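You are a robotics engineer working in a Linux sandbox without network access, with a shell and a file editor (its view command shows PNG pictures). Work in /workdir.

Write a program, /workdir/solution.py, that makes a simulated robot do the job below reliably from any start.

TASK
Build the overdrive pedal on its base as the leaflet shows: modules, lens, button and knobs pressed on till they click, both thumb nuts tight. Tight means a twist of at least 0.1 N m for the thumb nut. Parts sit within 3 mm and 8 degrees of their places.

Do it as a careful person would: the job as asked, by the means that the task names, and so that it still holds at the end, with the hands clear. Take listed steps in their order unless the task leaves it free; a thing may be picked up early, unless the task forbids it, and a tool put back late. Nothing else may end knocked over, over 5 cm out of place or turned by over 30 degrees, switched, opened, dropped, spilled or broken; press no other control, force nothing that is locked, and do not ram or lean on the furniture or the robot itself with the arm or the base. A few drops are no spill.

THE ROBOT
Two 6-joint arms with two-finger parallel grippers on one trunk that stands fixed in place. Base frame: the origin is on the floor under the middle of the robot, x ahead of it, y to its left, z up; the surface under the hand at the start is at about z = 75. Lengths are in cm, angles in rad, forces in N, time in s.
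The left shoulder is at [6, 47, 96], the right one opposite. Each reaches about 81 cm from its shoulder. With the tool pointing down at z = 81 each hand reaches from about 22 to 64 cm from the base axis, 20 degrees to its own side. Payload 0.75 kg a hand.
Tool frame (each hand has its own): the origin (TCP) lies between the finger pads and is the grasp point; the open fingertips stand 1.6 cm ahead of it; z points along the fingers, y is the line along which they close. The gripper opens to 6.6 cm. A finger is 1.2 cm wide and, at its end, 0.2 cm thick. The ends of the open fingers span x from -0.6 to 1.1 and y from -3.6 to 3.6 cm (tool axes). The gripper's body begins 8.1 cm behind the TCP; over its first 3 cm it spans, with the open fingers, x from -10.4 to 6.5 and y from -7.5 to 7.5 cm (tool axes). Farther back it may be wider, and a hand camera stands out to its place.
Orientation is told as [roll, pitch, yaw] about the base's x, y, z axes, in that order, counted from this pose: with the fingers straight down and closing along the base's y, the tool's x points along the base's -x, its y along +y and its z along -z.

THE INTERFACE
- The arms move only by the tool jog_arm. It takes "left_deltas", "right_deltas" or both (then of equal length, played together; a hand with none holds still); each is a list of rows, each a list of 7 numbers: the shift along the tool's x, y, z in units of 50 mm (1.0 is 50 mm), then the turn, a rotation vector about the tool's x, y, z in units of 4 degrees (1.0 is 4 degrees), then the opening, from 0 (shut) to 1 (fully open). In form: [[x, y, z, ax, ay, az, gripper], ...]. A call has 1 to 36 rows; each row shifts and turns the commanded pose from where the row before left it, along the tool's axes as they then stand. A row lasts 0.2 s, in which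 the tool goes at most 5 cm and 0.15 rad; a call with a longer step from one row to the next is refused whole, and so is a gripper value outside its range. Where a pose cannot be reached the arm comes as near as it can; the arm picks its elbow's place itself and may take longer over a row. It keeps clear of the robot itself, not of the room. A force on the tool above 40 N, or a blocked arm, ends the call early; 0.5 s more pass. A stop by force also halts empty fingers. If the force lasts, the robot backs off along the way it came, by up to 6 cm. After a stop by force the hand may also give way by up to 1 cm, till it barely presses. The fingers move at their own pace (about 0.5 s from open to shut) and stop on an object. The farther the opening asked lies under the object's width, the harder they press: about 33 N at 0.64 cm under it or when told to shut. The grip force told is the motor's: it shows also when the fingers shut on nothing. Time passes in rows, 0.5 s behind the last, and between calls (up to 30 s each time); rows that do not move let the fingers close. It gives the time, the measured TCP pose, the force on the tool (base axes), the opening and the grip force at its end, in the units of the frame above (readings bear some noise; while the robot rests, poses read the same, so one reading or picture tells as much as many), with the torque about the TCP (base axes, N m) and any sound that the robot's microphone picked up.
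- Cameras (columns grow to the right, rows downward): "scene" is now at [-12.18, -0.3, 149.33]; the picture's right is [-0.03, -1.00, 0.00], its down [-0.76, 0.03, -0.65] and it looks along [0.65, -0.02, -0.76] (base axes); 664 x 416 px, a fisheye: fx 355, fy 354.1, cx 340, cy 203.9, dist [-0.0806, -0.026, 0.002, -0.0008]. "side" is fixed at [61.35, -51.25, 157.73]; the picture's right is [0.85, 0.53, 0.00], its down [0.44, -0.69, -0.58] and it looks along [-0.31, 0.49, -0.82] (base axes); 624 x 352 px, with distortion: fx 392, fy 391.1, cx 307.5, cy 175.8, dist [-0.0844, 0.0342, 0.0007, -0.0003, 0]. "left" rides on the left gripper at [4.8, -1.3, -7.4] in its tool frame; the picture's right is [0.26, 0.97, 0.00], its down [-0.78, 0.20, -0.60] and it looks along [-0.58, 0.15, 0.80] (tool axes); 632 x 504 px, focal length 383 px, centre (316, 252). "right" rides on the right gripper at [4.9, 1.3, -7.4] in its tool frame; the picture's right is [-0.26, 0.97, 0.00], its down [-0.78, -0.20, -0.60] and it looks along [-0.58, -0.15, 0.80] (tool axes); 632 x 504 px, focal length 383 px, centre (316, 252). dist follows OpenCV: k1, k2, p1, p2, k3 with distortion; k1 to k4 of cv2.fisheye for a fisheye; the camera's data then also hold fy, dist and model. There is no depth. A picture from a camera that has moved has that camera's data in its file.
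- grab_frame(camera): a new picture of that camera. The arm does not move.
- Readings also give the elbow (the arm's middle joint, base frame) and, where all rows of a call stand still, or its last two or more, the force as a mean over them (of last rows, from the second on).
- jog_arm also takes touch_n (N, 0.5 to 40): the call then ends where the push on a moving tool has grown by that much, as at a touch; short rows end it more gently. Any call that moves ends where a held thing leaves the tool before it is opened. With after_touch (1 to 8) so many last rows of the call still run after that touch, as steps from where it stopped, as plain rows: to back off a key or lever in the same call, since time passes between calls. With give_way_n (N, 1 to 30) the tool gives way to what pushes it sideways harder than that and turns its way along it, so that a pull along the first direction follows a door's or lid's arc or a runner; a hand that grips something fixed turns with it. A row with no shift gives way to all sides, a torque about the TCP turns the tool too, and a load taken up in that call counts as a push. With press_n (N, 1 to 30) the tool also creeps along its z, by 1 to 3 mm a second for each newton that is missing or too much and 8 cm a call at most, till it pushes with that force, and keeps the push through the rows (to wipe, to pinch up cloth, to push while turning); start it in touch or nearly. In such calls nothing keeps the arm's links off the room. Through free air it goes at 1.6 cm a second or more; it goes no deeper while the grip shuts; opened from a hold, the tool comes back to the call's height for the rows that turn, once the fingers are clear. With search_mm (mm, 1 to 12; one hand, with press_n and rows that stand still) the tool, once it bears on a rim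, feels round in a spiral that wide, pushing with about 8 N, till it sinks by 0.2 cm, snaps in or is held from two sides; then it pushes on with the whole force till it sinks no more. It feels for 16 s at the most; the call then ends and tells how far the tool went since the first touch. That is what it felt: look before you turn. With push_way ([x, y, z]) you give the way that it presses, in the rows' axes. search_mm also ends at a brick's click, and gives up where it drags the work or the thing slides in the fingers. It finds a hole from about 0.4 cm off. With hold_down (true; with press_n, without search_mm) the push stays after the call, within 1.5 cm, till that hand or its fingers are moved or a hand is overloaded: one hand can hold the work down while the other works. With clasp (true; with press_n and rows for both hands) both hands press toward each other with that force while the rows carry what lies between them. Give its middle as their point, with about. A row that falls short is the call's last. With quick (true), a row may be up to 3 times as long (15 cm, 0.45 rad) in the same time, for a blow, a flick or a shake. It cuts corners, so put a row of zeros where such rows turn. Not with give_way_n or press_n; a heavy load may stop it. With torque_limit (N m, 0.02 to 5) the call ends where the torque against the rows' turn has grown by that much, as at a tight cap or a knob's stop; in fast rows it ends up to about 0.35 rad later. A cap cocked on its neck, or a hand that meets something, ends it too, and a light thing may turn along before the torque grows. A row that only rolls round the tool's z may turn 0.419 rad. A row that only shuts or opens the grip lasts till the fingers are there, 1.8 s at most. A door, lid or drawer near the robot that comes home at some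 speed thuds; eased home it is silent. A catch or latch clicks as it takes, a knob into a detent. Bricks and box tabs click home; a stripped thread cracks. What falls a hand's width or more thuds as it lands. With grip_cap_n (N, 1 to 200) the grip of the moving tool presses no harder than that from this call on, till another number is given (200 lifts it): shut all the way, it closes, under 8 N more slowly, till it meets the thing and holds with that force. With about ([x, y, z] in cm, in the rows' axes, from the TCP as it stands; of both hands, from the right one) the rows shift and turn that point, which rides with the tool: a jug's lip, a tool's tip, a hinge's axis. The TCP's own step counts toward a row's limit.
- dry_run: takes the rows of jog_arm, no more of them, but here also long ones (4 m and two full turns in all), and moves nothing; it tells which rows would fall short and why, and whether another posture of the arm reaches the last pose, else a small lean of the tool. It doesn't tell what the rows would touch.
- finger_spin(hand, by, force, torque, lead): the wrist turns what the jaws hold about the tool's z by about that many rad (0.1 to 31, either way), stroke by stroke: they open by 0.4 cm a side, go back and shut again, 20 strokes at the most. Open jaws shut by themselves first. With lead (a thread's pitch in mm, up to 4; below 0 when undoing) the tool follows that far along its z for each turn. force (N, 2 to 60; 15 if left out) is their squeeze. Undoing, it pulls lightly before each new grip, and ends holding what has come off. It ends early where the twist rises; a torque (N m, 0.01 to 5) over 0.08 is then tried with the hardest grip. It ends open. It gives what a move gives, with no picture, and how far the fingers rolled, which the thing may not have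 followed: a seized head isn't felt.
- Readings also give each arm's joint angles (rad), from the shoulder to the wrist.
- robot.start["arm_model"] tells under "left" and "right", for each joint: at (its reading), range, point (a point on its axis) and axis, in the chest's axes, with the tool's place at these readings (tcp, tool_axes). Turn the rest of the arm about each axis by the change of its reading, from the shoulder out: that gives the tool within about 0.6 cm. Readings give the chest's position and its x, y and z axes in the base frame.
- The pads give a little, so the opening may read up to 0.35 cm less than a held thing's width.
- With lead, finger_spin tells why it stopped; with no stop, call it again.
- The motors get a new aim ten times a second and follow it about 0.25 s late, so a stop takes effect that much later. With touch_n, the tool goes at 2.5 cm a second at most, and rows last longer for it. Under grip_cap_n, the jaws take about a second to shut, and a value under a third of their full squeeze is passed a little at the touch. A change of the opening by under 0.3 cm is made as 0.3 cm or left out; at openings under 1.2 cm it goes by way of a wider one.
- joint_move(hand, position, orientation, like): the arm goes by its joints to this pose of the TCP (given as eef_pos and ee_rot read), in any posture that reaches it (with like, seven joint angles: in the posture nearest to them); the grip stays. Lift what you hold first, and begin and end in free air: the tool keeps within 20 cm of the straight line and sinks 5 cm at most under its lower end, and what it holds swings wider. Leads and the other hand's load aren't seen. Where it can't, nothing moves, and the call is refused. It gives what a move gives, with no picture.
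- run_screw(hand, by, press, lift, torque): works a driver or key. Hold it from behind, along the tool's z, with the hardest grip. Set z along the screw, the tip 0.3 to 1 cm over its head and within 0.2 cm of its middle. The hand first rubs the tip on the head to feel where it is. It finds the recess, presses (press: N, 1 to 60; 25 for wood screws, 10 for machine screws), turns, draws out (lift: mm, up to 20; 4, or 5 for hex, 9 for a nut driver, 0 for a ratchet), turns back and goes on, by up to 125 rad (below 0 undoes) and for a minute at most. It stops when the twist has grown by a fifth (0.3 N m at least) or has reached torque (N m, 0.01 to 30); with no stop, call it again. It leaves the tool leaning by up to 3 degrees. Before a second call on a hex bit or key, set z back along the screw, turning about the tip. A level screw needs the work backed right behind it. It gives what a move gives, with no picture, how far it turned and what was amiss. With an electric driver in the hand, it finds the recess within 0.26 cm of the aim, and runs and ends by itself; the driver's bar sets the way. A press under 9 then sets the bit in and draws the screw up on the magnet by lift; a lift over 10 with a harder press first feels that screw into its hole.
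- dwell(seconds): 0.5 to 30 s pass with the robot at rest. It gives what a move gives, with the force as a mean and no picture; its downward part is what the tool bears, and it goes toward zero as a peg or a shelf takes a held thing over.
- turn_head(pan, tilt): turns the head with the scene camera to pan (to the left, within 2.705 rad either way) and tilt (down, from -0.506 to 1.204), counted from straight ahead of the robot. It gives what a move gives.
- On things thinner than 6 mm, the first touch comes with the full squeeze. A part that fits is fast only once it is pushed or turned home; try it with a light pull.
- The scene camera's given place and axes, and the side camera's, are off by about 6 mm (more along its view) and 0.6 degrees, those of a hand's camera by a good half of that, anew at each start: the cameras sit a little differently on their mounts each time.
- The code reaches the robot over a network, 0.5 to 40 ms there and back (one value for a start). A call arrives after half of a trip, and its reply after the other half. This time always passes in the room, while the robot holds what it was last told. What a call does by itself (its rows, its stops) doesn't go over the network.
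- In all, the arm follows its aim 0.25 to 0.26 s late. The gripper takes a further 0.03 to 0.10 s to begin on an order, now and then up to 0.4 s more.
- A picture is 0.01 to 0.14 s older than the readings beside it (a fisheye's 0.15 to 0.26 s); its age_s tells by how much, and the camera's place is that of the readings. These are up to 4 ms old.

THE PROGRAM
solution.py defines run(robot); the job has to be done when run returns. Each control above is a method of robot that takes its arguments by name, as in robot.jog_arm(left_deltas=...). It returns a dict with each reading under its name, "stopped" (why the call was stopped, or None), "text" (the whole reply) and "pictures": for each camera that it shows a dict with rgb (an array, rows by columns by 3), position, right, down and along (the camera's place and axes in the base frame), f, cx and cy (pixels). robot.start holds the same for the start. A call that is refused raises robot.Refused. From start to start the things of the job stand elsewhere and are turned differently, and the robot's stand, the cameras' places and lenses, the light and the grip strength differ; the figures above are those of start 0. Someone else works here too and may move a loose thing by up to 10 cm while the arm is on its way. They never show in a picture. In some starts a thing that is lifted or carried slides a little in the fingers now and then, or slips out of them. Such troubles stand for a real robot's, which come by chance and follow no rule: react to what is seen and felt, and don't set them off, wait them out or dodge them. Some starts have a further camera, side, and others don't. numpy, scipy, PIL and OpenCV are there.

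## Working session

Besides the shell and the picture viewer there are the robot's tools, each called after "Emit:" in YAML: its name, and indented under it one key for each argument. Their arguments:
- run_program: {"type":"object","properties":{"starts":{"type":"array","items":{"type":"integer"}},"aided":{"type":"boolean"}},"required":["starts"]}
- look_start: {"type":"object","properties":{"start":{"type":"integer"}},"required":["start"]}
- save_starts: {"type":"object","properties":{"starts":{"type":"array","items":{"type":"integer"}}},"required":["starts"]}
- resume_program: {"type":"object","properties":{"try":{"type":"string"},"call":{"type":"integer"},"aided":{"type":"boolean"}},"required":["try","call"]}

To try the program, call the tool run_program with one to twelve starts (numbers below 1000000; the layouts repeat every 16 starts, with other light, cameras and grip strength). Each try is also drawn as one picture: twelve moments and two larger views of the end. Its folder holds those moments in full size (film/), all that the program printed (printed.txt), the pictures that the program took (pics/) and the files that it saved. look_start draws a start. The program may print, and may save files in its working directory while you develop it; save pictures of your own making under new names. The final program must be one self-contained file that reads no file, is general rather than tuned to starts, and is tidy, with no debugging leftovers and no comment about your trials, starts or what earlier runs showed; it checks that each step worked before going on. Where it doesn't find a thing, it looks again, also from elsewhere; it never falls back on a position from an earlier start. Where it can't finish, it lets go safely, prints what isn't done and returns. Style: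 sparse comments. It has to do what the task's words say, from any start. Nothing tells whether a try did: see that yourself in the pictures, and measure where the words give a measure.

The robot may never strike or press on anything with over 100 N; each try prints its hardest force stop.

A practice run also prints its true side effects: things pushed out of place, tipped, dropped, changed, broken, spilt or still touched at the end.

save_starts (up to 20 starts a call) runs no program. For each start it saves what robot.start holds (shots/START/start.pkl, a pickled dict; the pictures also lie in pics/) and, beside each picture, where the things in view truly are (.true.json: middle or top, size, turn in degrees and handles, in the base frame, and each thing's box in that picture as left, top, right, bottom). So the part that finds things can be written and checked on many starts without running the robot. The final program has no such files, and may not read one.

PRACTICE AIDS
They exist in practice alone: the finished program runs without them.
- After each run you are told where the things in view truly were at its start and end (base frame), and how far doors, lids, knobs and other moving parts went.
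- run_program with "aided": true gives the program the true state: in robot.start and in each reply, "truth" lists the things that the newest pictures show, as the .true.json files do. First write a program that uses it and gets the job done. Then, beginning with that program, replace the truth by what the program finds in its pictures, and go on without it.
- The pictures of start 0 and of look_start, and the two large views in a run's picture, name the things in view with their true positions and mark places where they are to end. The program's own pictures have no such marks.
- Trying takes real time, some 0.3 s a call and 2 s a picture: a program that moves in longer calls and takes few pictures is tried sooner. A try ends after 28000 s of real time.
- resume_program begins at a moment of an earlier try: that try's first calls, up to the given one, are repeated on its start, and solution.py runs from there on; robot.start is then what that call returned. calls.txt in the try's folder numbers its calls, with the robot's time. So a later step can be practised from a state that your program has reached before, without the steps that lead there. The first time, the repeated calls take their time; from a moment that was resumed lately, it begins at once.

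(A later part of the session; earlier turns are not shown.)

```bash
cd /workdir; cat dev/src/g_plan.py dev/src/h_work.py
```

```text
# ---------------------------------------------------------------- choosing grips

PITCHES = np.arange(-180, 180, 7.5) * DEG


class Stop:
    """A pose at which a part is taken or left, and the grips (arm, place on the part, pitch) that can hold it there."""

    def __init__(self, bench, thing, pose, rise, seated=False, toll=0.0):
        self.bench, self.thing, self.pose, self.rise, self.seated, self.toll = bench, thing, pose, rise, seated, toll
        kind = self.kind = thing.sort
        floor = apply(pose, np.vstack(kind.shape.corners))[:, 2].min() + kind.rims[int(bench.on_pedal(pose))]
        self.ways, self.depths, self.known = {}, {}, {}
        variants = pose @ np.array(kind.same)
        for (g, (_, _, extra)), p in itertools.product(enumerate(kind.grips), range(len(PITCHES))):
            T = variants @ self.hand(g, p, 0)
            fit = (abs(T[:, 2, 1]) < 0.2) & (T[:, 2, 2] < -0.54)
            if not fit.any():
                continue
            tips = apply(T[fit.argmax()], np.array([[PAD - 0.5, 0, TIP], [PAD + 0.5, 0, TIP]]))
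            most = min(0.65, (tips[:, 2].min() - floor) / -T[fit.argmax(), 2, 2])
            least = max(0.1 - 0.45 / (abs(np.tan(PITCHES[p])) + 1e-6), -0.2) if kind.round else -0.2
            for arm in bench.arms if most >= least else ():
                wrist = arm.wrist(T)
                stretch = np.maximum(norm(wrist, axis=1), norm(wrist + Z * rise, axis=1))
                facing = -(unit(T[:, :2, 0]) * unit(wrist[:, :2])).sum(1)
                tilt = np.arccos(np.clip(-T[:, 2, 2], -1, 1)) / ((20 if seated else 45) * DEG)
                cost = (tilt ** 2 + extra * (0.5 + seated) + 0.3 * (1 - facing) ** 2
                        + 0.3 * np.maximum(stretch - 57, 0) ** 2 + 2 * max(0.3 - most, 0))
                good = np.flatnonzero(fit & (stretch < 58.9))
                if len(good):
                    self.ways[arm, g, p] = [(cost[i], variants[i]) for i in good[np.argsort(cost[good])]]
                    self.depths[arm, g, p] = most, least

    def hand(self, g, p, depth):
        """The tool's pose in the part's frame, with the fingertips this far past the grip's middle."""
        return self.kind.grips[g][0] @ turn(Y * (np.pi - PITCHES[p])) @ shift(-PAD, 0, depth - TIP)

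    def best(self, grip):
        """The cost, the part's pose, the fingers' opening and their depth for the best hand pose with this grip."""
        if grip not in self.known:
            most, least = self.depths[grip]
            self.known[grip] = self.search(grip, most, 0) or self.search(grip, least, 3) or (np.inf,)
        return self.known[grip]

    def search(self, grip, depth, toll):
        arm, width, hand, found = grip[0], self.kind.grips[grip[1]][1], self.hand(*grip[1:], depth), None
        if self.kind.big and apart(PALMS[arm.side], hand, self.kind.shape, np.eye(4), 1) < 0.5:
            return None
        skip = [self.thing] + [t for t in self.bench.things
                               if t.kind == "low clutter" and (self.kind.big or t.holds(self.pose[:3, 3], 0))]
        for cost, pose in self.ways[grip]:
            T = pose @ hand
            failures = sum(other is arm and norm(gap(P, T) * (1, 1, 1, 8, 8, 8)) < 3 for other, P in self.bench.failed)
            cost += toll + 20 * max(arm.rough_joints(T)[1] - 1.07, 0) + 2 * failures
            if found and cost >= found[0]:
                continue
            if not all(arm.reaches(shift(0, 0, up) @ T, 59.2, 0.15) for up in (0, self.rise)):
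                continue
            for spare, tight in [(0.3, 0)] if self.seated else [(0.6, 0), (0.3, 0.5)]:
                opening, room = min(width + 2 * spare, 6.6), 1.0
                for height in (0, 0.55, self.rise / 2 + 0.3, self.rise):
                    if room >= 0.1:
                        free = self.bench.room(arm, shift(0, 0, height) @ T, opening, skip=skip, limit=room)
                        room = room if height == 0 and free >= 0.1 else free
                total = cost + tight + 4 * max(0.7 - room, 0) ** 2
                if room >= 0.1 and not (found and found[0] <= total):
                    found = total, pose, opening, depth
                if room > 0.4:
                    break
        return found


class Move:
    """Taking a part at one stop and leaving it at another."""

    def __init__(self, start, end, grip, cost):
        self.thing, self.arm, self.width = start.thing, grip[0], start.kind.grips[grip[1]][1]
        self.cost, self.seated, self.rise = cost, end.seated, start.rise
        _, self.source, self.opening, first = start.best(grip)
        _, self.target, self.release, second = end.best(grip)
        self.hold = inv(start.hand(*grip[1:], min(first, second)))


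def first_move(start, ends, stages=()):
    """The first move of the cheapest way to one of the ends, with changes of grip at the stages; or None."""
    stops = [start, *ends, *stages]
    keys = list({grip: None for stop in stops for grip in stop.ways})
    costs = np.array([[stop.ways[grip][0][0] if grip in stop.ways else np.inf for grip in keys] for stop in stops])
    tolls, rows = np.array([[stop.toll] for stop in stops]), np.arange(len(stops))[:, None]
    while keys:
        # leave[n][s, k]: the least cost still to come when grip k leaves the part at stop s, with up to n more moves
        leave, take = [np.where((rows > 0) & (rows <= len(ends)), costs + tolls, np.inf)], []
        for _ in range(3 * bool(stages)):
            take.append(costs + leave[-1].min(0))
            leave.append(np.where(rows > len(ends), costs + tolls + take[-1].min(1, keepdims=True), leave[0]))
        take.append(costs + leave[-1].min(0))
        total, s, path = take[-1][0].min(), 0, []
        if total > 40:
            break
        for n in reversed(range(len(take))):
            if not 0 < s <= len(ends):
                k = take[n][s].argmin()
                path += [(s, k), (s := leave[n][:, k].argmin(), k)]
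        dearer = 0
        for s, k in path:
            if dearer < np.inf:
                cost = stops[s].best(keys[k])[0]
                dearer, costs[s, k] = dearer + cost - costs[s, k], cost
        if dearer < (0.3 if stages else 1e-6):
            return Move(start, stops[path[1][0]], keys[path[0][1]], total)
    return None


class Planner(Finder):
    def clearings(self, thing, near):
        """Spots with free room round them, level with a point; those next to it come first."""
        radius, spots = thing.shape.radius, []
        on_mat = near[2] > self.level(MAT - 0.1)
        others = [t for t in self.things if t is not thing and t.pose is not None and not (on_mat and t is self.mat)]
        ring = (radius + 0.8) * np.array([X, Y, -X, -Y])
        grid = (np.arange(-2.5, 12, 1.0), np.arange(-21, 21.1, 1.5)) if on_mat else ((-1, 1), range(-9, 10, 3))
        for x, y in itertools.product(*grid):
            p = near + (x, y, 0)
            if (abs(self.surface(p + ring) - p[2]) < 0.1).all():
                probes = p + [(0, 0, 0.2), (0, 0, 1.2)]
                free = min(t.shape.distance(apply(inv(t.pose), probes), 7) for t in others) - radius
                if free > 1:
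                    spots.append((np.hypot(x, y) + 3 * max(3 - free, 0), p))
        chosen = []
        for _, p in sorted(spots, key=lambda spot: spot[0]):
            if all(norm(p - other) > 4 for other in chosen):
                chosen.append(p)
        return chosen

    def stages(self, thing, rests):
        """Stops at which a part may be set down to be taken anew."""
        kind, stops = thing.sort, []
        for back, y, floor, count in ((7, 0, MAT, 3), (7, -19, MAT, 2), (7, 19, MAT, 2), (15, 0, TABLE, 2)):
            near = np.array([self.base.pose[0, 3] - back, y, self.level(floor)])
            for spot, (rest, period) in itertools.product(self.clearings(thing, near)[:count], rests):
                toll = 3 + 1.5 * (floor == TABLE) + 2 * (kind.round and rest[2, 2] ** 2 < 0.5)
                toll += 0.15 * max(norm(spot - self.base.centre) - 18, 0)
                stops += [Stop(self, thing, shift(*spot) @ turn(Z * yaw) @ rest, 1.5, toll=toll)
                          for yaw in np.arange(0, period - 0.01, np.pi / 6)]
        return stops

    def plan(self, thing, goal, rise):
        """The next move toward a part's place: straight there, to a better grip, or of what is in its way."""
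        start = Stop(self, thing, thing.pose, max(rise, 2) if norm(thing.pose[:2, 3] - goal[:2, 3]) < 1 else 2.5)
        ends, stages = [Stop(self, thing, goal, rise, True)], []
        move = first_move(start, ends)
        for rests, fair in ((thing.sort.rests[:1], 5), (thing.sort.rests[1:], 12)):
            if rests and not (move and move.cost < fair + 99 * thing.sort.big):
                stages += self.stages(thing, rests)
                move = first_move(start, ends, stages)
        near = [(apart(t.shape, t.pose, thing.shape, thing.pose, 6), t) for t in self.things
                if t.sort and t is not thing and t.pose is not None and not t.step]
        for distance, other in sorted(near, key=lambda pair: pair[0]):
            if move is None and distance < 6:
                spots = [stop for stop in self.stages(other, other.sort.rests)
                         if norm(stop.pose[:3, 3] - thing.centre) > 6 + thing.shape.radius]
                move = first_move(Stop(self, other, other.pose, 2.5), spots)
        if move is None:
            raise Trouble(f"no grip reaches the {thing.kind}")
        return move


# ---------------------------------------------------------------- taking parts and setting them down

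class Step:
    """A part's place: x along the pedal, the height of its underside, and the top of what it fits on."""

    def __init__(self, kind, x, z, top, carrier="base", over=None, halt=0.0):
        self.kind, self.x, self.z, self.carrier, self.halt = kind, x, z, carrier, halt
        self.entry, self.rise = top - z, (over or top) - z + 1.2
        self.clicks = carrier != "base"
        self.rest = max(0.25, (self.entry - 0.7) * self.clicks)     # the last of the way, left to weight or pressing


STEPS = [*(Step("long spacer", x, 0, POST_TOP) for x in POSTS),
         Step("battery", 0, 0, 0.54),
         Step("board", 0, BOARD_Z, POST_TOP),
         *(Step(paint + " module", x, BOARD_Z + 0.16, BOARD_Z + 0.46, "board", halt=0.1)
           for paint, x in SOCKETS.items()),
         *(Step("short spacer", x, BOARD_Z + 0.16, POST_TOP) for x in POSTS),
         Step("cover", 0, 0, 1.6, over=BOARD_Z + 3.78),
         *(Step("nut", x, COVER_TOP, POST_TOP, halt=0.5) for x in POSTS),
         Step("button", SWITCH, BOARD_Z + 3.0, BOARD_Z + 3.78, "board", halt=0.1),
         Step("lens", LAMP, COVER_TOP, 4.57, "cover", halt=0.1),
         *(Step("knob", x, COVER_TOP + 0.14, BOARD_Z + 3.37, "board", halt=0.15) for x in POTS)]


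class Worker(Planner):
    def place_of(self, step):
        return self.base.pose @ shift(step.x, 0, step.z - KINDS[step.kind].foot)

    def sight(self, arm, thing):
        """Measures a lying part anew, from close by."""
        kind, view = thing.sort, self.look(arm)
        self.anchor(arm, view, False)
        cut = view.around(thing.centre, kind.shape.radius + 1)
        cut.doubt = 0.06
        _, pose = slide([cut], kind.shape, thing.pose, 0.5)
        upright = kind.round and abs(pose[2, 2]) > 0.9
        sigma = [0.3, 0.3, 0.03, 0.005, 0.005, 1e-4 if upright else 0.1]
        pose, score = self.refit(kind.shape, pose, [cut], sigma, thing=thing)
        log('  sight', thing.kind, score, gap(thing.pose, pose) * np.repeat((10, 1 / DEG), 3), view.doubt)
        if score < 0.5:
            raise Lost(thing)
        thing.pose = pose

    def slid(self, arm, views):
        """Searches widely for a part that has slid in the fingers; gives its likeliest pose in the hand."""
        thing, tool = arm.held, arm.tool()
        pad, guesses = apply(tool, np.array([PAD, 0, TIP - 0.4])), []
        cuts = [view.around(thing.centre, thing.shape.radius + 2) for view in views]
        for angle in np.arange(-5, 6) * min(0.1, 0.4 / thing.shape.radius):
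            pose = shift(*pad) @ turn(tool[:3, 1] * angle) @ shift(*-pad) @ thing.pose
            score, pose = slide(cuts, thing.shape, pose, 1.3 if thing.sort.big else 0.9, tool[:3, [0, 2]].T, 0.1)
            guesses.append((score - 0.1 * abs(angle), pose))
        pose = max(guesses, key=lambda guess: guess[0])[1]
        log('  REGAUGE', thing.kind, max(g[0] for g in guesses), gap(arm.hold, inv(tool) @ pose) * np.repeat((10, 1 / DEG), 3), where(thing))
        return inv(tool) @ pose

    def gauge(self, arm, view, slack=1.0):
        """Measures how the part sits in the fingers."""
        thing, back = arm.held, inv(arm.mount)
        cut = view.around(thing.centre, thing.shape.radius + 2)

        def attempt(hold, slack):
            sigma = np.array([0.12, 0.03, 0.08, 0.008, 0.02, 0.008]) * slack
            fit = Fit([(cut, thing.shape)], lambda x: [back @ nudge(hold, x)], sigma, (8, 4, 3))
            log('  gauge', thing.kind, fit.support[0], fit.seen[0], fit.x * np.repeat((10, 1 / DEG), 3), 'width', arm.width)
            return fit.merit, fit.seen[0], nudge(hold, fit.x)

        merit, seen, hold = attempt(arm.hold, slack)
        if merit < 0.62 and seen > 12:
            other = attempt(self.slid(arm, [view]), 2)
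            merit, seen, hold = other if other[0] > merit + 0.08 else (merit, seen, hold)
        if merit > 0.45:
            arm.hold, thing.pose = hold, arm.tool() @ hold

    def take(self, move):
        arm, thing, hand = move.arm, move.thing, inv(move.hold)
        thing.pose, self.trying = move.source, (arm, move.source @ hand)
        tips = apply(thing.pose @ hand, np.array([PAD, 0, TIP]))
        over = np.clip(thing.corners[:, 2].max() - tips[2] + 0.4, 1.4, 2.5)
        self.park(self.other(arm))
        self.travel(arm, shift(0, 0, max(move.rise, over + 1.2, 3)) @ thing.pose @ hand, move.opening)
        self.sight(arm, thing)
        arm.line(shift(0, 0, over) @ thing.pose @ hand, 1.0)
        self.sight(arm, thing)
        arm.settle(shift(0, 0, over) @ thing.pose @ hand, 0.15, 2)
        arm.line(thing.pose @ hand, 1.0)
        arm.settle(thing.pose @ hand)
        log('  at grip', gap(arm.tool(), thing.pose @ hand) * np.repeat((10, 1 / DEG), 3), arm.force)
        if gap(thing.pose @ hand, arm.tool())[2] < 0.7:
            arm.grip(0)
        log('  gripped', arm.width, move.width, arm.reply[arm.name + '_grasp_force'], gap(arm.tool(), thing.pose @ hand) * np.repeat((10, 1 / DEG), 3))
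        if not -0.35 < arm.width - move.width < 0.2:
            self.let_go(arm, move.opening, move.rise)
            raise Trouble(f"the {thing.kind} was not caught")
        arm.held, arm.hold, arm.clasp = thing, inv(arm.tool()) @ thing.pose, arm.width
        arm.hold[1, 3] = move.hold[1, 3]
        move.source = thing.pose
        arm.line(shift(0, 0, move.rise - 0.5) @ arm.tool(), 0.7)
        self.gauge(arm, self.look(arm))

    def let_go(self, arm, opening, rise):
        if arm.held:
            rise = max(rise, arm.held.corners[:, 2].max() - apply(arm.tool(), np.array([PAD, 0, TIP]))[2] + 1)
        arm.held = None
        arm.grip(opening)
        arm.line(shift(0, 0, rise) @ arm.tool(), 1.0)

    def set_down(self, arm, pose, opening):
        self.trying = arm, pose @ inv(arm.hold)
        self.travel(arm, shift(0, 0, 1.5) @ pose @ inv(arm.hold))
        view = self.look(arm)
        self.anchor(arm, view, False)
        self.gauge(arm, view, 0.5)
        T = shift(0, 0, -0.05) @ pose @ inv(arm.hold)
        arm.line(T, 0.4)
        arm.settle(T, 0.08, 2)
        log('  set down', gap(arm.tool(), T) * np.repeat((10, 1 / DEG), 3))
        arm.held.pose = shift(*arm.held.pose[:2, 3] - pose[:2, 3], 0) @ pose
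        self.let_go(arm, opening, 3)

    def fetch(self, step):
        """Takes a part of the step's kind in such a way that it can be brought to its place."""
        thing = min((t for t in self.things if t.kind == step.kind and not t.step),
                    key=lambda t: np.inf if t.pose is None else norm(t.centre - self.place_of(step)[:3, 3]))
        if thing.pose is None:
            self.seek(thing)
        for _ in range(7):
            move = self.move = self.plan(thing, self.place_of(step), step.rise)
            log('move', move.thing.kind, move.arm.name, 'final' if move.seated else 'stage', move.cost, describe(move), where(move.thing))
            self.take(move)
            if move.seated:
                return move
            self.set_down(move.arm, move.target, move.release)
        raise Trouble(f"the {thing.kind} could not be taken the right way")
```

```bash
cd /workdir; cat dev/src/i_build.py
```

```text
# ---------------------------------------------------------------- putting parts in their places

# where to try next, in cm from the measured place, when a part does not go in
TRIALS = [np.zeros(3)] * 4 + [r * np.array([np.cos(a), np.sin(a), 0])
                              for r, n, first in ((0.08, 4, 0), (0.15, 6, 0.5))
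                              for a in first + np.arange(n) * 2 * np.pi / n]
LEANS = np.array([0, 15, 20, 25, 30, 35, 40]) * DEG


class Builder(Worker):
    step = move = watcher = None

    def watch(self, arm, target):
        """Brings the free hand's camera to where it sees the held part and its place from the side."""
        watcher, thing, ranks = self.other(arm), arm.held, []
        pose = shift(0, 0, self.step.entry) @ target
        centre, hand = apply(pose, thing.shape.middle) - Z, pose @ inv(arm.hold)
        ray = unit(centre - (hand @ arm.mount)[:3, 3])
        pedal = np.vstack([apply(t.pose, t.shape.points[::7]) for t in self.fixed()])
        for yaw, pitch, distance in itertools.product(range(-40, 141, 15), (20, 35), (17, 21, 26)):
            T = self.viewpoint(watcher, centre, distance, hand_pose(-watcher.side * yaw * DEG, pitch * DEG), 25 * DEG)
            if watcher.reaches(T, 57.5):
                eye = T @ watcher.mount
                pieces = watcher.pieces(T, 6.6)[1:] + arm.pieces(hand, arm.width)
                screens = [(shape, inv(eye) @ P, 0.2) for shape, P in pieces]
                view = View(np.zeros((504, 632, 3)), 383, np.array([316, 252]), eye, screens, None)
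                part = view.shows(apply(inv(eye) @ pose, thing.shape.points[::5]), self.in_way(view, [thing])).mean()
                across = norm(np.cross(ray, unit(centre - eye[:3, 3])))
                ranks.append((part * view.shows(apply(inv(eye), pedal)).mean() * across / distance, T))
        for _, T in sorted(ranks, key=lambda rank: -rank[0]):
            here, gaps = arm.q, []
            for arm.q in (arm.joints(target @ inv(arm.hold)), here):
                gaps.append(self.between(watcher, T, 6.6))
            if min(gaps) >= 0.5 and self.room(watcher, T, 6.6) >= 1.5 and (path := self.route(watcher, T, 6.6)):
                watcher.opening, watcher.trim, watcher.anchored = 6.6, np.eye(4), False
                if not watcher.follow(path):
                    log('  watcher at', T[:3, 3], np.arctan2(-T[1, 0], -T[0, 0]) / DEG, -np.arcsin(T[2, 0]) / DEG)
                    return watcher
        return None

    def locate(self, arm, loose=1.0):
        """Measures where the held part is on what is to carry it, from both hands' pictures."""
        thing, fixed = arm.held, self.fixed()
        arms = [arm, self.watcher] if self.watcher else [arm]
        views = [self.look(a) for a in arms]
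        bodies = [(NEST, self.base.pose, "nest"), (PLATE, self.base.pose, "base")] + [
            (t.shape, t.pose, t.kind if t.sort.big else t.step.carrier) for t in fixed if t.step]
        free = sorted({owner for _, _, owner in bodies} - {self.step.carrier})
        play, pedal = np.array([0.04, 0.04, 0.02, 0.01, 0.002, 0.003]), inv(self.base.pose)
        terms = [(view, shape) for view in views for shape in [thing.shape] + [body[0] for body in bodies]]

        def attempt(hold, loose):
            doubts = [np.linalg.cholesky(self.calibration.doubt(a)) for a in arms]
            slack = np.array([0.05, 0.015, 0.04, 0.003, 0.01, 0.003]) * loose

            def cameras(x):
                return [self.base.pose @ inv(twist(doubt @ y)) @ pedal @ view.pose
                        for view, doubt, y in zip(views, doubts, x[6:].reshape(-1, 6))]

            def place(x):
                eyes = cameras(x)
                moves = {owner: self.base.pose @ twist(y * play) @ pedal
                         for owner, y in zip(free, x.reshape(-1, 6)[1 + len(arms):])}
                poses = [eyes[0] @ inv(arm.mount) @ nudge(hold, x[:6] * slack)]
                poses += [moves.get(owner, np.eye(4)) @ pose for _, pose, owner in bodies]
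                return [back @ pose for back in map(inv, eyes) for pose in poses]

            fit = Fit(terms, place, np.ones(6 * (1 + len(arms) + len(free))), (10, 6, 4, 3) if loose > 1 else (8, 4, 3),
                      hiding=lambda view: self.in_way(view, fixed + [thing]), faith=0.4)
            support, seen = fit.support[::len(bodies) + 1], fit.seen[::len(bodies) + 1]
            log('  locate', np.round(support, 2), np.round(seen), fit.merit, np.round(np.reshape(fit.seen, (len(arms), -1))[:, 1:].sum(1)), 'moved', gap(thing.pose, cameras(fit.x)[0] @ inv(arm.mount) @ nudge(hold, fit.x[:6] * slack))[:3] * 10, 'hold', fit.x[:6] * slack * np.repeat((10, 1 / DEG), 3))
            merit = np.average(support, weights=seen) if sum(seen) > 12 else 1
            return merit, nudge(hold, fit.x[:6] * slack), cameras(fit.x)

        def adopt(eyes):
            for a, view, eye in zip(arms, views, eyes):
                view.pose = eye
                self.trim(a, eye)

        merit, hold, eyes = attempt(arm.hold, loose)
        if merit < 0.58:
            adopt(eyes)
            other = attempt(self.slid(arm, views), 4)
            merit, hold, eyes = other if other[0] > merit + 0.08 else (merit, hold, eyes)
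        if merit < 0.28:
            raise Trouble(f"the {thing.kind} is not seen in the fingers")
        arm.hold = hold
        adopt(eyes)

    def pecks(self, arm, target, entry):
        """Lowers the held part over its pins, allowing for its misses; yields whenever it is past their tips."""
        thing, lead = arm.held, np.zeros(6)
        spots = np.array([(x, 0, 0) for x in POSTS]) * thing.sort.big
        aside = 0.18 * unit(np.cross(Z, target[:3, 3] - arm.shoulder))
        for n, trial in enumerate(TRIALS):
            goal = shift(*trial + Z * entry) @ target
            T = nudge(goal, lead) @ inv(arm.hold)
            way = [shift(0, 0, max((apply(goal, spots) - apply(thing.pose, spots))[:, 2].max() + 0.5, 0)) @ arm.tool(),
                   shift(*aside + Z * 0.65) @ T, *(shift(0, 0, height) @ T for height in (0.45, 0.2, -0.4))]
            arm.follow([arm.joints(P) for P in way], 0.12, free=False)
            self.locate(arm)
            log('   PECK', trial[:2] * 10, lead[[0, 1, 2, 5]] * (10, 10, 10, 1 / DEG), gap(shift(0, 0, entry) @ target, thing.pose) * np.repeat((10, 1 / DEG), 3), where(thing), arm.force)
            miss = gap(goal, thing.pose) + np.r_[Z * (0.4 - max(arm.force[2] - 1, 0) / 13), 0, 0, 0]
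            lead -= np.clip(miss, -0.4, 0.4) * (1, 1, 0.7, 0, 0, thing.sort.big) * max(0.9 / (1 + 0.6 * n), 0.4)
            if (apply(thing.pose, spots) - apply(target, spots))[:, 2].max() < entry - 0.12:
                yield

    def tucks(self, arm, target, entry):
        """Sets a box into its frame, one corner first and drawn to the walls; yields whenever it is in."""
        thing = arm.held
        size, centre = thing.sort.size[:2], target[:3, 3] + Z * thing.sort.foot
        sides = target[:3, :2] * size / 2

        def pose(signs, outward, height, tilt):
            ways = unit(sides.T) * np.array(signs)[:, None]
            corner = centre + sides @ signs
            tipped = turn(np.cross(Z, (tilt / size) @ ways))
            there = corner + outward * ways.sum(0) + Z * height
            return shift(*there) @ tipped @ shift(*-corner) @ target @ inv(arm.hold)

        corners = [signs for signs in itertools.product((1, -1), repeat=2)
                   if arm.reaches(pose(signs, 0, entry, 0.3), 59.5)]
        corners.sort(key=lambda signs: arm.stretch(pose(signs, 0, entry, 0.3)))
        for signs, draw in zip((corners[:1] * 2 + corners) * 2, itertools.cycle((0.16, 0.1, 0.22))):
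            if (low := target[2, 3] + entry + 0.4 - thing.pose[2, 3]) > 0:
                arm.line(shift(0, 0, low) @ arm.tool(), 0.3, free=False)
            arm.line(pose(signs, -0.15, entry + 0.4, 0.3), 0.5)
            self.locate(arm)
            log('   above', gap(pose(signs, -0.15, entry + 0.4, 0.3), arm.tool()) * np.repeat((10, 1 / DEG), 3), where(thing), signs)
            dip = pose(signs, -0.15, entry - 0.22, 0.3)
            arm.line(dip, 0.15, free=False)
            log('   dip', gap(dip, arm.tool())[:3] * 10, arm.force)
            level = entry - 0.22 + np.clip(gap(arm.tool(), dip)[2], -0.2, 0.1)
            way = [(-0.1, level, 0.3), (draw, level, 0.3),
                   *((draw, level - 0.1, tilt) for tilt in (0.25, 0.2, 0.15, 0.1, 0.05, 0)), (0.08, level - 0.2, 0)]
            arm.follow([arm.joints(pose(signs, *point)) for point in way], 0.15, free=False)
            self.locate(arm)
            log('   TUCK', gap(shift(0, 0, entry) @ target, thing.pose) * np.repeat((10, 1 / DEG), 3), where(thing), arm.force)
            upright = lean(inv(target) @ thing.pose) < 0.12 / size.max() + 0.03
            if upright and thing.pose[2, 3] - target[2, 3] < entry - 0.05:
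                yield

    def lower(self, arm, target):
        """Lets the held part down its guides; where it sticks, it is eased to and fro."""
        inward = unit((arm.shoulder - target[:3, 3]) * (1, 1, 0))
        for ease in (0.04, 0.16, 0.28, -0.06, 0.1):
            T = shift(*inward * ease + Z * self.step.halt) @ target @ inv(arm.hold)
            left = gap(T, arm.tool())[2]
            if ease != 0.04:
                arm.line(shift(0, 0, left + 0.3) @ T, 0.25, free=False)
            while left > 0.12:
                before, goal = left, max(left - 0.8, -0.05)
                arm.line(shift(0, 0, goal) @ T, 0.25, free=False)
                left = gap(T, arm.tool())[2]
                log('   lower', ease, gap(target, arm.held.pose) * np.repeat((10, 1 / DEG), 3), arm.force)
                if left - goal > 0.6 * (before - goal) or arm.force[2] > 7:
                    break
            if left < self.step.rest:
                return

    def press(self, arm, most, way):
        """Pushes down harder and harder, till something clicks or the hand has gone this way."""
        force, gain, before = 0, 1.2, arm.tool()
        for goal in (most / 3, most * 2 / 3, most * 0.87, most):
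            if not arm.clicked and before[2, 3] - arm.tool()[2, 3] < way:
                forces = np.linspace(force, goal / gain, 4)
                force = forces[-1]
                stopped = arm.push([*forces[1:], force])
                log('   push', force, gap(before, arm.tool()) * np.repeat((10, 1 / DEG), 3), arm.force, stopped, arm.clicked)
                if stopped:
                    break
                gain = np.clip((gain + arm.force[2] / force) / 2, 0.8, 1.6) if goal > 13 else gain
        arm.relax()

    def thumb(self, arm, thing):
        """Presses on a part's top with the shut fingertips."""
        T = arm.tool()
        tip = np.array([PAD - np.clip(T[2, 0] * 4, -0.4, 0.4), 0, TIP])
        T = shift(*thing.centre + Z * thing.sort.size[2] / 2 - apply(T, tip)) @ T
        arm.grip(0)
        if arm.width > 0.5:
            self.let_go(arm, arm.width + 0.6, 2)
            raise Trouble(f"the {thing.kind} came between the fingers")
        arm.settle(shift(0, 0, 0.4) @ T, 0.1, 3)
        arm.line(shift(0, 0, -0.1) @ T, 0.15, free=False)
        self.press(arm, 37, 0.7)
        arm.line(arm.tool() @ shift(0, 0, -1.5), 0.7)
        arm.line(shift(0, 0, 2.2) @ T, 0.7)

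    def stance(self, arm, target):
        """How far the hand can turn each way round a nut, its pose as a function of that turn, and its pitch."""
        out, best = np.arctan2(*(target[:3, 3] - arm.shoulder)[1::-1]), (0, None, 0)
        for pitch in LEANS:
            def pose(angle, height=0.0, pitch=pitch):
                return (shift(*target[:3, 3] + Z * (height + 0.45 * np.sin(pitch))) @ hand_pose(out - angle, pitch)
                        @ shift(-PAD * (0.3 if pitch == 0 else 1), 0, 0.3 - TIP))

            span, stretch = 0, 58.5 if pitch else 59.2
            while span < 2.5 and all(arm.reaches(pose(a, 0.5), stretch) for a in (span + 0.1, -span - 0.1)):
                span += 0.1
            best = max(best, (span, pose, pitch), key=lambda stance: stance[0])
            if span > 1.15:
                break
        if best[0] < 0.3:
            raise Trouble("a nut is out of reach")
        return best

    def screw(self, thing):
        """Runs a nut down its post, stroke by stroke, till it is tight."""
        arm = self.nearest(thing)
        span, pose, pitch = self.stance(arm, thing.pose)
        log('   stance', span, pitch / DEG)

        def swing(first, last, height, pace, **options):
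            if pitch:
                path = [arm.joints(pose(a, height)) for a in np.linspace(first, last, 12)[1:]]
                return arm.follow(path, 4 * pace, free=False, **options)
            return arm.roll(last - first, pace, **options)

        def stroke(reach, pace, torque):
            nonlocal angle, turned
            height = max(0.5 - 0.013 * turned, 0)
            swing(angle, -reach, height, 0.4)
            arm.settle(pose(-reach, height), 0.15, 3)
            start = arm.tool()
            arm.grip(0)
            caught = -0.3 < arm.width - 1.67 < 0.15
            if caught and not pitch and turned < 12:
                arm.push([4, 7])
            stopped = caught and swing(-reach, reach, height - 0.2, pace, torque_limit=torque)
            angle = reach if caught and not stopped else wrap(-gap(start, arm.tool())[5] - reach)
            turned += angle + reach
            log('   stroke', turned, stopped, gap(pose(-reach, height), start)[:3] * 10, gap(pose(angle, height), arm.tool())[:3] * 10, arm.force, arm.torque, (arm.aim - arm.q)[5] * 1e3, arm.width, where(thing))
            arm.grip(2.6)
            if not caught:
                arm.line(shift(0, 0, 2.5) @ arm.tool(), 1.0)
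                self.verify(thing, thing.step, [arm], height)
                raise Trouble("a nut was not caught")
            return stopped

        self.park(self.other(arm))
        self.travel(arm, pose(0, 2), 2.6)
        self.anchor(arm, self.look(arm), False)
        arm.line(pose(0, 0.5), 0.5)
        angle = turned = 0
        while turned < 11 * 2 * np.pi:
            if stroke(span, 0.25, 0.09):
                stroke(0.25, 0.04, 0.2)
                if stroke(0.3, 0.04, 0.11):
                    arm.line(shift(0, 0, 2.5) @ arm.tool(), 1.0)
                    return
        raise Trouble("a nut did not get tight")

    def insert(self, arm, target):
        """Brings the held part down onto its seat, and presses it if it is to click."""
        step, thing = self.step, arm.held
        self.locate(arm, 3)
        for height in (step.rise - 0.7, step.entry + 1.0) if step.kind == "cover" else (step.entry + 0.5,):
            log('   near', gap(target, thing.pose) * np.repeat((10, 1 / DEG), 3), where(thing))
            arm.line(shift(0, 0, height) @ target @ inv(arm.hold), 0.3)
            self.locate(arm)
        for _ in (self.pecks if thing.sort.round or thing.sort.big else self.tucks)(arm, target, step.entry):
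            self.lower(arm, target)
            self.locate(arm)
            log('   down', gap(target, thing.pose) * np.repeat((10, 1 / DEG), 3), where(thing), arm.force)
            if step.clicks and thing.pose[2, 3] - target[2, 3] < step.halt + step.rest + 0.05:
                self.press(arm, 28, step.rest + 0.45)
                if arm.clicked:
                    return
                self.locate(arm, 3)
                log('   pressed', gap(target, thing.pose) * np.repeat((10, 1 / DEG), 3), where(thing), arm.force)
            if thing.pose[2, 3] - target[2, 3] < min(step.halt + (0.25 if step.clicks else 0.35), step.entry - 0.07):
                return
        raise Trouble(f"the {thing.kind} did not go in")

    def verify(self, thing, step, arms, height):
        """Makes sure that a part which was let go of sits in its place."""
        views, target, thing.step = [], thing.pose, None
        for arm in arms:
            view = self.look(arm)
            self.anchor(arm, view, False)
            views.append(view.around(thing.centre, thing.shape.radius + 1.5))
        halted = shift(0, 0, height) @ target
        sigma = [0.15, 0.15, 0.25, 0.03, 0.03, 1e-4 if thing.sort.round else 0.03]
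        pose, score = self.refit(thing.shape, halted, views, sigma, (8, 4, 3), thing)
        off = norm(apply(pose, thing.shape.points) - apply(halted, thing.shape.points), axis=1).max()
        log('   verify', score, off * 10, gap(halted, pose) * np.repeat((10, 1 / DEG), 3), [v.doubt for v in views], where(thing))
        if score < 0.35:
            raise Lost(thing)
        if off > 0.35 + step.halt:
            thing.pose = pose
            raise Trouble(f"the {thing.kind} is not in its place")
        thing.step = step

    def mount(self, step, move):
        arm, target = move.arm, move.target
        thing, arm.clicked = arm.held, False
        self.trying = arm, target @ inv(move.hold)
        self.travel(arm, shift(0, 0, step.rise) @ target @ inv(arm.hold))
        self.watcher = self.watch(arm, target)
        self.insert(arm, target)
        height = thing.pose[2, 3] - target[2, 3]
        self.let_go(arm, move.release, max(step.rise, 2.2))
        thing.pose = target
        if step.clicks and not arm.clicked and (height > 0.12 or not thing.sort.flips):
            self.thumb(arm, thing)
        if step.clicks and not arm.clicked:
            if "module" in thing.kind:
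                thing.sort, thing.pose = thing.sort.oriented, self.place_of(step) @ turn(X * np.pi)
            self.trying = None
            raise Trouble(f"the {thing.kind} did not click")
        if step.clicks:
            thing.step = step
        else:
            self.verify(thing, step, [a for a in (arm, self.watcher) if a], step.halt)
        log('   DONE', thing.kind, where(thing))

    def put_back(self, arm):
        """Returns the held part to a free spot; where the way is barred, it is laid down under the hand."""
        move, thing = self.move, arm.held
        low = self.place_of(self.step)[2, 3] + self.step.rise - thing.pose[2, 3]
        if self.on_pedal(thing.pose) and low > 0:
            arm.line(shift(0, 0, low) @ arm.tool(), 0.5, free=False)
        spot = (move.target, move.release) if self.on_pedal(move.source) else (move.source, move.opening)
        for _ in range(3):
            try:
                return self.set_down(arm, *spot)
            except Trouble:
                if not arm.held:
                    raise
        height = (thing.corners[:, 2] - self.surface(thing.corners)).min()
        arm.line(shift(0, 0, -height) @ arm.tool(), 0.4, free=False, touch_n=20)
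        self.let_go(arm, move.opening, 4)
        raise Lost(thing)

    def free_hands(self):
        """Puts down what the hands hold, and lifts them clear."""
        for arm in self.arms:
            if arm.held:
                self.put_back(arm)
            elif self.room(arm, arm.tool(), arm.width) < 1:
                self.let_go(arm, max(arm.opening, arm.width), 3)

    def persist(self, task, tries):
        """Works at a task till it is done; after trouble, the hands are freed and a missing part is sought."""
        lost = None
        for left in reversed(range(tries)):
            try:
                self.free_hands()
                if lost:
                    thing, lost = lost, None
                    self.seek(thing)
                return task()
            except Exception as trouble:
                log('TROUBLE', trouble, '' if isinstance(trouble, Trouble) else traceback.format_exc())
                if not left:
                    raise Trouble(str(trouble)) from trouble
                print(f"Trying again, as {trouble}.")
                if isinstance(trouble, Lost):
                    lost = trouble.thing
                elif self.trying:
                    self.failed.append(self.trying)
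                self.trying = None

    def get_ready(self):
        self.base, self.calibration, self.mat, self.things = None, None, None, []
        self.survey(self.calibrate())

    def inspect(self):
        """Looks at the button, the lens and the knobs, as far as they are on."""
        for thing in self.fixed():
            if thing.step and thing.step.clicks:
                arm = self.nearest(thing)
                if self.glance(arm, thing.centre, 20, hand_pose(-arm.side * 0.5, 0.2)):
                    self.verify(thing, thing.step, [arm], 0)
        for arm in self.arms:
            arm.popped = False

    def carry_out(self, last):
        """Does a step, and first any before it whose part has come off again."""
        for step in STEPS[:STEPS.index(last) + 1]:
            self.step = step
            if not any(thing.step is step for thing in self.things):
                self.mount(step, self.fetch(step))
        if last.kind == "nut":
            self.screw(next(thing for thing in self.things if thing.step is last))
        if any(arm.popped for arm in self.arms):
            self.inspect()

    def stand_clear(self):
        for arm in self.arms:
            self.park(arm)


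def run(robot):
    builder, steps = Builder(robot), list(STEPS)
    try:
        builder.persist(builder.get_ready, 3)
        while steps:
            builder.persist(lambda: builder.carry_out(steps[0]), 12)
            steps.pop(0)
        print("The pedal is built.")
    except Trouble as trouble:
        print(f"Stopped: {trouble}. Not done: {', '.join(step.kind for step in steps)}.")
    try:
        builder.persist(builder.stand_clear, 3)
    except Trouble as trouble:
        print(f"The hands are not clear: {trouble}.")
```

```bash
cd /workdir; cat dev/src/c_vision.py
```

```text
# ---------------------------------------------------------------- fitting shapes to pictures

def sample(image, uv):
    uv = uv.astype(np.float32)
    return cv2.remap(image, uv[..., 0], uv[..., 1], cv2.INTER_LINEAR, borderMode=cv2.BORDER_REPLICATE)


def shrunk(image, factor):
    return cv2.resize(image, None, fx=1 / factor, fy=1 / factor, interpolation=cv2.INTER_AREA)


def ramp(x, low, high):
    return np.clip((x - low) / (high - low), 0, 1)


def tints(rgb):
    logs = np.log(rgb + 6)
    return logs[..., 0] - logs[..., 1], logs[..., 2] - logs[..., 1]


def mat_tint(rgb):
    """The tint of the grey-green mat in a picture, or None; it serves as the white balance."""
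    small = shrunk(rgb, 4).astype(np.float32)
    a, b = tints(small[small[..., 1] > 45])
    green = (a < -0.03) & (a > -0.35) & (b < 0.1) & (b > -0.4) & (a + b < -0.13)
    if green.sum() < 800:
        return None
    a, b = a[green], b[green]
    near = abs(a - np.median(a)) < 0.03
    return np.array([np.median(a[near]), np.median(b[near])]) if near.sum() > 500 else None


# hue, its leeway, and the saturation from which a colour counts
HUES = {"wood": (-60, 22, 0.17), "brass": (-74, 17, 0.4), "yellow": (-82, 17, 0.35), "orange": (-42, 20, 0.4),
        "red": (-7, 17, 0.45), "green": (-142, 25, 0.35), "blue": (112, 30, 0.35)}
RING = {"white": 0.4, "black": 0.7}


class View:
    """A picture with its camera's pose, and the shapes (in the camera's frame) that may hide things in it."""

    def __init__(self, rgb, f, centre, pose, screens, balance):
        self.rgb, self.f, self.centre, self.pose, self.screens, self.balance = rgb, f, centre, pose, screens, balance
        self.size = np.array(rgb.shape[1::-1])
        self.maps, self.whole, self.light = {}, None, None
        self.doubt, self.anchored = 0.15, False

    def cut(self, low, high, shrink=1):
        """A part of the picture, or a smaller copy, as a view of its own."""
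        low = np.clip(low, 0, self.size - 16).astype(int)
        high = np.clip(high, low + 16, self.size).astype(int)
        rgb = shrunk(self.rgb[low[1]:high[1], low[0]:high[0]], shrink)
        centre = (self.centre - low + 0.5) / shrink - 0.5
        part = View(rgb, self.f / shrink, centre, self.pose, self.screens, self.balance)
        part.whole, part.doubt = self.whole or self, self.doubt
        return part

    def around(self, point, radius):
        p = apply(inv(self.pose), point)
        reach = 1.3 * radius * self.f / max(p[2] - radius / 2, 2) + 12
        return self.cut(self.pixel(p) - reach, self.pixel(p) + reach)

    def brightness(self):
        """How bright the mat is in the whole picture."""
        if self.light is None:
            small = self.cut((0, 0), self.size, 4)
            (a, b), bright = np.array(tints(small.map("smooth"))) - self.balance[:, None, None], small.rgb.max(2)
            mat = (abs(a) < 0.04) & (abs(b) < 0.1) & (bright > 35) & (small.map("clear") > 0)
            self.light = np.median(bright[mat]) if mat.sum() > 200 else 90
        return self.light

    def map(self, name):
        if name not in self.maps:
            self.maps[name] = np.float32(self._make(name))
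        return self.maps[name]

    def _make(self, name):
        if name == "smooth":
            return cv2.GaussianBlur(self.rgb.astype(np.float32), (0, 0), 0.6)
        smooth = self.map("smooth")
        if name == "clear":
            clear = np.ones(self.size[::-1], np.uint8)
            for shape, T, grow in self.screens:
                for corners in shape.corners:
                    self.fill(clear, apply(T, corners + grow * unit(corners - corners.mean(0))), 0)
            return clear
        if name == "edges":
            soft = cv2.GaussianBlur(smooth, (0, 0), 0.7)
            scale = (2.5 + 0.04 * soft.mean(2))[..., None] * 8
            gx, gy = cv2.Sobel(soft, -1, 1, 0) / scale, cv2.Sobel(soft, -1, 0, 1) / scale
            xx, xy, yy = (gx * gx).sum(2), (gx * gy).sum(2), (gy * gy).sum(2)
            field = np.dstack([xx - yy, 2 * xy]) / (xx + yy + np.sqrt(xx + yy) + 0.3)[..., None]
            return field * self.map("clear")[..., None]
        if name == "knots":
            edges, blur = self.map("edges"), self.f / 55
            aligned = norm(cv2.GaussianBlur(edges, (0, 0), blur), axis=2)
            return 6 * (cv2.GaussianBlur(norm(edges, axis=2), (0, 0), blur) - aligned)
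        if name == "tone":
            a, b = tints(cv2.GaussianBlur(smooth, (0, 0), 0.7))
            bright = smooth.max(2) / (self.whole or self).brightness()
            return np.stack([a - self.balance[0] - 0.15, b - self.balance[1] - 0.05, bright])
        a, b, bright = self.map("tone")
        colour, hue = np.hypot(a, b), np.arctan2(b, a) / DEG
        if name in HUES:
            centre, leeway, least = HUES[name]
            off = abs(wrap(hue - centre, 360))
            return ramp(colour, 0.6 * least, 1.4 * least) * ramp(off, 1.5 * leeway, 0.7 * leeway)
        grey = ramp(a, -0.11, -0.04) * ramp(a, 0.22, 0.12)
        if name == "mat":
            return ramp(abs(a + 0.14), 0.1, 0.05) * ramp(abs(b + 0.1), 0.26, 0.16)
        if name == "black":
            return ramp(bright, 0.7, 0.4) * ramp(colour, 0.45, 0.25) * np.maximum(grey, ramp(bright, 0.2, 0.1))
        if name == "navy":
            return ramp(bright, 1.1, 0.7) * ramp(b - 0.4 * a, 0.04, 0.14) * ramp(colour, 0.8, 0.55)
        if name == "cream":
            return grey * ramp(b, -0.03, -0.1) * ramp(b, -0.65, -0.45) * ramp(bright, 0.25, 0.5)
        return grey * ramp(b, -0.34, -0.18) * ramp(b, 0.3, 0.2) * ramp(bright, 0.4, 0.7)

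    def pixel(self, points):
        return points[..., :2] / np.maximum(points[..., 2:], 0.5) * self.f + self.centre

    def fill(self, image, corners, value, origin=0):
        """Draws the convex solid with these corners (camera frame)."""
        ahead = corners[:, 2] > 0.6
        if ahead.any() and not ahead.all():
            a, b = corners[ahead][:, None], corners[~ahead][None]
            cuts = a + (b - a) * (a[..., 2:] - 0.6) / (a[..., 2:] - b[..., 2:])
            corners = np.vstack([corners[ahead], cuts.reshape(-1, 3)])
        if ahead.any():
            hull = cv2.convexHull(((self.pixel(corners) - origin) * 16).astype(np.int32))
            cv2.fillConvexPoly(image, hull, value, shift=4)

    def on_plane(self, uv, z):
        ray = self.pose[:3, :3] @ np.r_[(uv - self.centre) / self.f, 1]
        return self.pose[:3, 3] + ray * (z - self.pose[2, 3]) / min(ray[2], -0.02)

    def shows(self, points, others=(), border=5):
        """Which points (camera frame) are inside the picture and not hidden."""
        uv = self.pixel(points)
        seen = (points[:, 2] > 2) & ((uv > border) & (uv < self.size - 1 - border)).all(1)
        for shape, T, grow in self.screens + list(others):
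            if seen.any():
                back = inv(T)
                seen[seen] = ~shape.hides(back[:3, 3], apply(back, points[seen]), grow)
        return seen

    def window(self, name, low, size):
        image = self.map(name)
        out = np.zeros((size[1], size[0]) + image.shape[2:], np.float32)
        a, b = np.clip(low, 0, self.size), np.clip(low + size, 0, self.size)
        if (b > a).all():
            out[a[1] - low[1]:b[1] - low[1], a[0] - low[0]:b[0] - low[0]] = image[a[1]:b[1], a[0]:b[0]]
        return out

    def match(self, shape, pose, radius):
        """How well a shape's edges and colours match the picture, for shifts of up to radius pixels."""
        T = inv(self.pose) @ pose
        trace, nothing = Trace(self, shape, T, bare=True), np.zeros((2 * radius + 1,) * 2, np.float32)
        if len(trace.uv) < 8 or apply(T, shape.middle)[2] < 3:
            return nothing
        low = np.maximum(trace.uv.min(0).astype(int) - 5, -radius)
        size = np.minimum(trace.uv.max(0).astype(int) + 6, self.size + radius) - low
        if (size < 4).any():
            return nothing
        at = np.round(trace.uv - low).astype(int)
        inside = ((at >= 0) & (at < size)).all(1)
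        nx, ny = trace.normal.T
        stencil = np.zeros((size[1], size[0], 2), np.float32)
        np.add.at(stencil, (at[inside, 1], at[inside, 0]),
                  (np.c_[nx * nx - ny * ny, 2 * nx * ny] * trace.weight[:, None] / trace.weight.sum())[inside])
        frame = low - radius, size + 2 * radius
        score = cv2.matchTemplate(self.window("edges", *frame), stencil, cv2.TM_CCORR)
        labels = np.full(size[::-1], 255, np.uint8)
        for corners, paint in zip(shape.corners, shape.paints):
            self.fill(labels, apply(T, corners), paint, low)
        paints, clear = np.bincount(labels.ravel(), minlength=256)[:255], self.window("clear", *frame)
        for paint in np.flatnonzero(paints):
            body = np.uint8(labels == paint)
            ring = np.float32(cv2.dilate(body, np.ones((9, 9))) - cv2.dilate(body, np.ones((3, 3))))
            stencil = np.float32(body / body.sum() - RING.get(PAINTS[paint], 1) * ring / (ring.sum() + 1))
            score += (cv2.matchTemplate(self.window(PAINTS[paint], *frame) * clear, stencil, cv2.TM_CCORR)
                      * 0.6 * np.sqrt(paints[paint]) / np.sqrt(paints).sum())
        return score

    def scan(self, shape, pose, radius):
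        """The best match when the shape slides at its height, and its pose there."""
        _, best, _, spot = cv2.minMaxLoc(self.match(shape, pose, radius))
        centre = apply(pose, shape.middle)
        uv = self.pixel(apply(inv(self.pose), centre)) + spot - radius
        return best, shift(*self.on_plane(uv, centre[2]) - centre) @ pose

    def blobs(self, name, least):
        """Centres and areas of the patches of a colour."""
        mask = cv2.morphologyEx(np.uint8(self.map(name) * self.map("clear") > 0.5), cv2.MORPH_OPEN, np.ones((2, 2)))
        _, _, stats, centres = cv2.connectedComponentsWithStats(mask)
        return [(c, area) for c, area in zip(centres[1:], stats[1:, 4]) if area >= least]


def slide(views, shape, pose, reach, plane=(X, Y), reluctance=0.0):
    """Slides a shape in a plane, by up to reach, to where it matches all the views best."""
    steps = np.arange(-int(reach / 0.06), int(reach / 0.06) + 1) * 0.06
    moves = np.stack(np.meshgrid(steps, steps), -1) @ np.array(plane)
    total = -reluctance * norm(moves, axis=-1)
    for view in views:
        uv = view.pixel(apply(inv(view.pose), apply(pose, shape.middle) + moves))
        uv -= uv[len(steps) // 2, len(steps) // 2]
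        radius = int(min(abs(uv).max(), 80)) + 1
        total += sample(cv2.dilate(view.match(shape, pose, radius), np.ones((3, 3))), uv + radius) / len(views)
    return total.max(), shift(*moves.reshape(-1, 3)[total.argmax()]) @ pose


class Trace:
    """The visible edge points of a shape in one view, and the picture's edges near them."""

    def __init__(self, view, shape, T, others=(), bare=False):
        self.view, self.shape = view, shape
        P, along, out, weight, paint = shape.outline(inv(T)[:3, 3])
        index = np.flatnonzero(weight > 0)
        index = index[~shape.hides(inv(T)[:3, 3], P[index]) & (apply(T, P[index])[:, 2] > 2)]
        whole = weight[index].sum()
        self.index = index = index if bare else index[view.shows(apply(T, P[index]), others)]
        self.share = weight[index].sum() / (whole + 1e-9)
        self.points, self.paint = P[index], paint[index].astype(int)
        self.uv = view.pixel(apply(T, self.points))
        run = (view.pixel(apply(T, self.points + 0.01 * along[index])) - self.uv) * 100
        self.along = unit(run)
        self.normal = self.along[:, ::-1] * (1, -1)
        outward = ((view.pixel(apply(T, self.points + 0.01 * out[index])) - self.uv) * self.normal).sum(1)
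        self.normal[outward < 0] *= -1
        self.rim = abs(outward) > 1e-9
        self.weight = weight[index] * np.minimum(1, norm(run, axis=1) * min(shape.step, 0.15) / 3)

    def search(self, reach, keep=5):
        """Finds the strongest colour steps across each edge point, within reach pixels."""
        s = np.arange(-reach - 1, reach + 1.1, 0.5)
        line = self.uv[:, None] + s[:, None] * self.normal[:, None]
        if not len(line):
            self.offset = self.strength = np.zeros((0, keep))
            return self
        colour = sum(sample(self.view.map("smooth"), line + k * self.along[:, None]) for k in (-1, 0, 1)) / 3
        step = norm(colour[:, 2:] - colour[:, :-2], axis=2)
        level = colour[:, 1:-1].mean(2)
        a, b, c = step[:, :-2], step[:, 1:-1], step[:, 2:]
        contrast = b / (2.5 + 0.05 * level[:, 1:-1])
        peak = (b > a) & (b >= c)
        strength = np.where(peak, contrast ** 2 / (1 + contrast ** 2) * (1 + 0.25 * np.log1p(contrast)), 0)
        for paint in np.unique(self.paint[self.rim]):
            if PAINTS[paint] not in ("metal", "chrome", "white"):
                rows = self.rim & (self.paint == paint)
                like = np.pad(sample(self.view.map(PAINTS[paint]), line[rows]), ((0, 0), (3, 3)), "edge")
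                strength[rows] *= np.clip(0.7 + 0.6 * (like[:, :-10] - like[:, 10:]), 0.2, 1.15)
        offset = s[2:-2] + 0.25 * (a - c) / np.minimum(a - 2 * b + c, -1e-6) * (strength > 0)
        best = np.argsort(-strength * np.exp(-0.5 * (offset / reach) ** 2), axis=1)[:, :keep]
        self.offset, self.strength = np.take_along_axis(offset, best, 1), np.take_along_axis(strength, best, 1)
        return self

    def pull(self, T, width):
        """The misfit in pixels, its slope for a twist of the shape, and how far each point is trusted."""
        Q = apply(T, self.points)
        at = ((self.view.pixel(Q) - self.uv) * self.normal).sum(1)
        miss = self.offset - at[:, None]
        belief = self.strength ** 2 / (1 + (miss / width) ** 2) ** 2
        best = belief.argmax(1)[:, None]
        miss = np.take_along_axis(miss, best, 1)[:, 0]
        trust = np.take_along_axis(np.minimum(self.strength, 1), best, 1)[:, 0] / (1 + (miss / width) ** 2) ** 2
        g = np.c_[self.normal, -(self.normal * Q[:, :2]).sum(1) / Q[:, 2]] * self.view.f / Q[:, 2:] @ T[:3, :3]
        return miss, np.c_[g, np.cross(self.points, g)], trust

    def support(self, T):
        """The share of the visible edges that the picture bears out."""
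        return (self.pull(T, 1.5)[2] * self.weight).sum() / (self.weight.sum() + 3)


class Fit:
    """Moves shapes until their edges lie on those of the pictures.

    terms lists (view, shape); place(x) gives each shape's pose in its camera's frame; x has the prior spread sigma.
    """

    def __init__(self, terms, place, sigma, reach=(6, 3), x=None, hiding=lambda view: [], faith=1.0):
        sigma = np.asarray(sigma, float)
        x = np.zeros(len(sigma)) if x is None else x
        for width in reach:
            poses = place(x)
            self.traces = []
            for (view, shape), T in zip(terms, poses):
                others = [(s, U, 0) for (v, s), U in zip(terms, poses) if v is view and U is not T]
                self.traces.append(Trace(view, shape, T, hiding(view) + others).search(width))
            backs = [inv(T) for T in poses]
            chain = slope(lambda y: np.array([untwist(B @ T) for B, T in zip(backs, place(y))]), x)[1]
            for soft in np.geomspace(max(width * 0.6, 1), max(width * 0.2, 0.8), 6):
                self.info, push = np.zeros((len(x), len(x))), -x / sigma ** 2
                for trace, T, C in zip(self.traces, place(x), chain):
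                    miss, J, trust = trace.pull(T, soft)
                    weighted = J.T * (faith * trace.weight * trust / (0.4 + 0.35 * soft) ** 2)
                    self.info += C.T @ weighted @ J @ C
                    push += C.T @ weighted @ miss
                self.cov = inv(self.info + np.diag(sigma ** -2.0))
                x = x + self.cov @ push
        self.x, self.poses = x, place(x)
        self.support = [trace.support(T) for trace, T in zip(self.traces, self.poses)]
        self.seen = [trace.weight.sum() for trace in self.traces]
        self.merit = np.dot(self.support, self.seen) / (sum(self.seen) + 1e-9)
```

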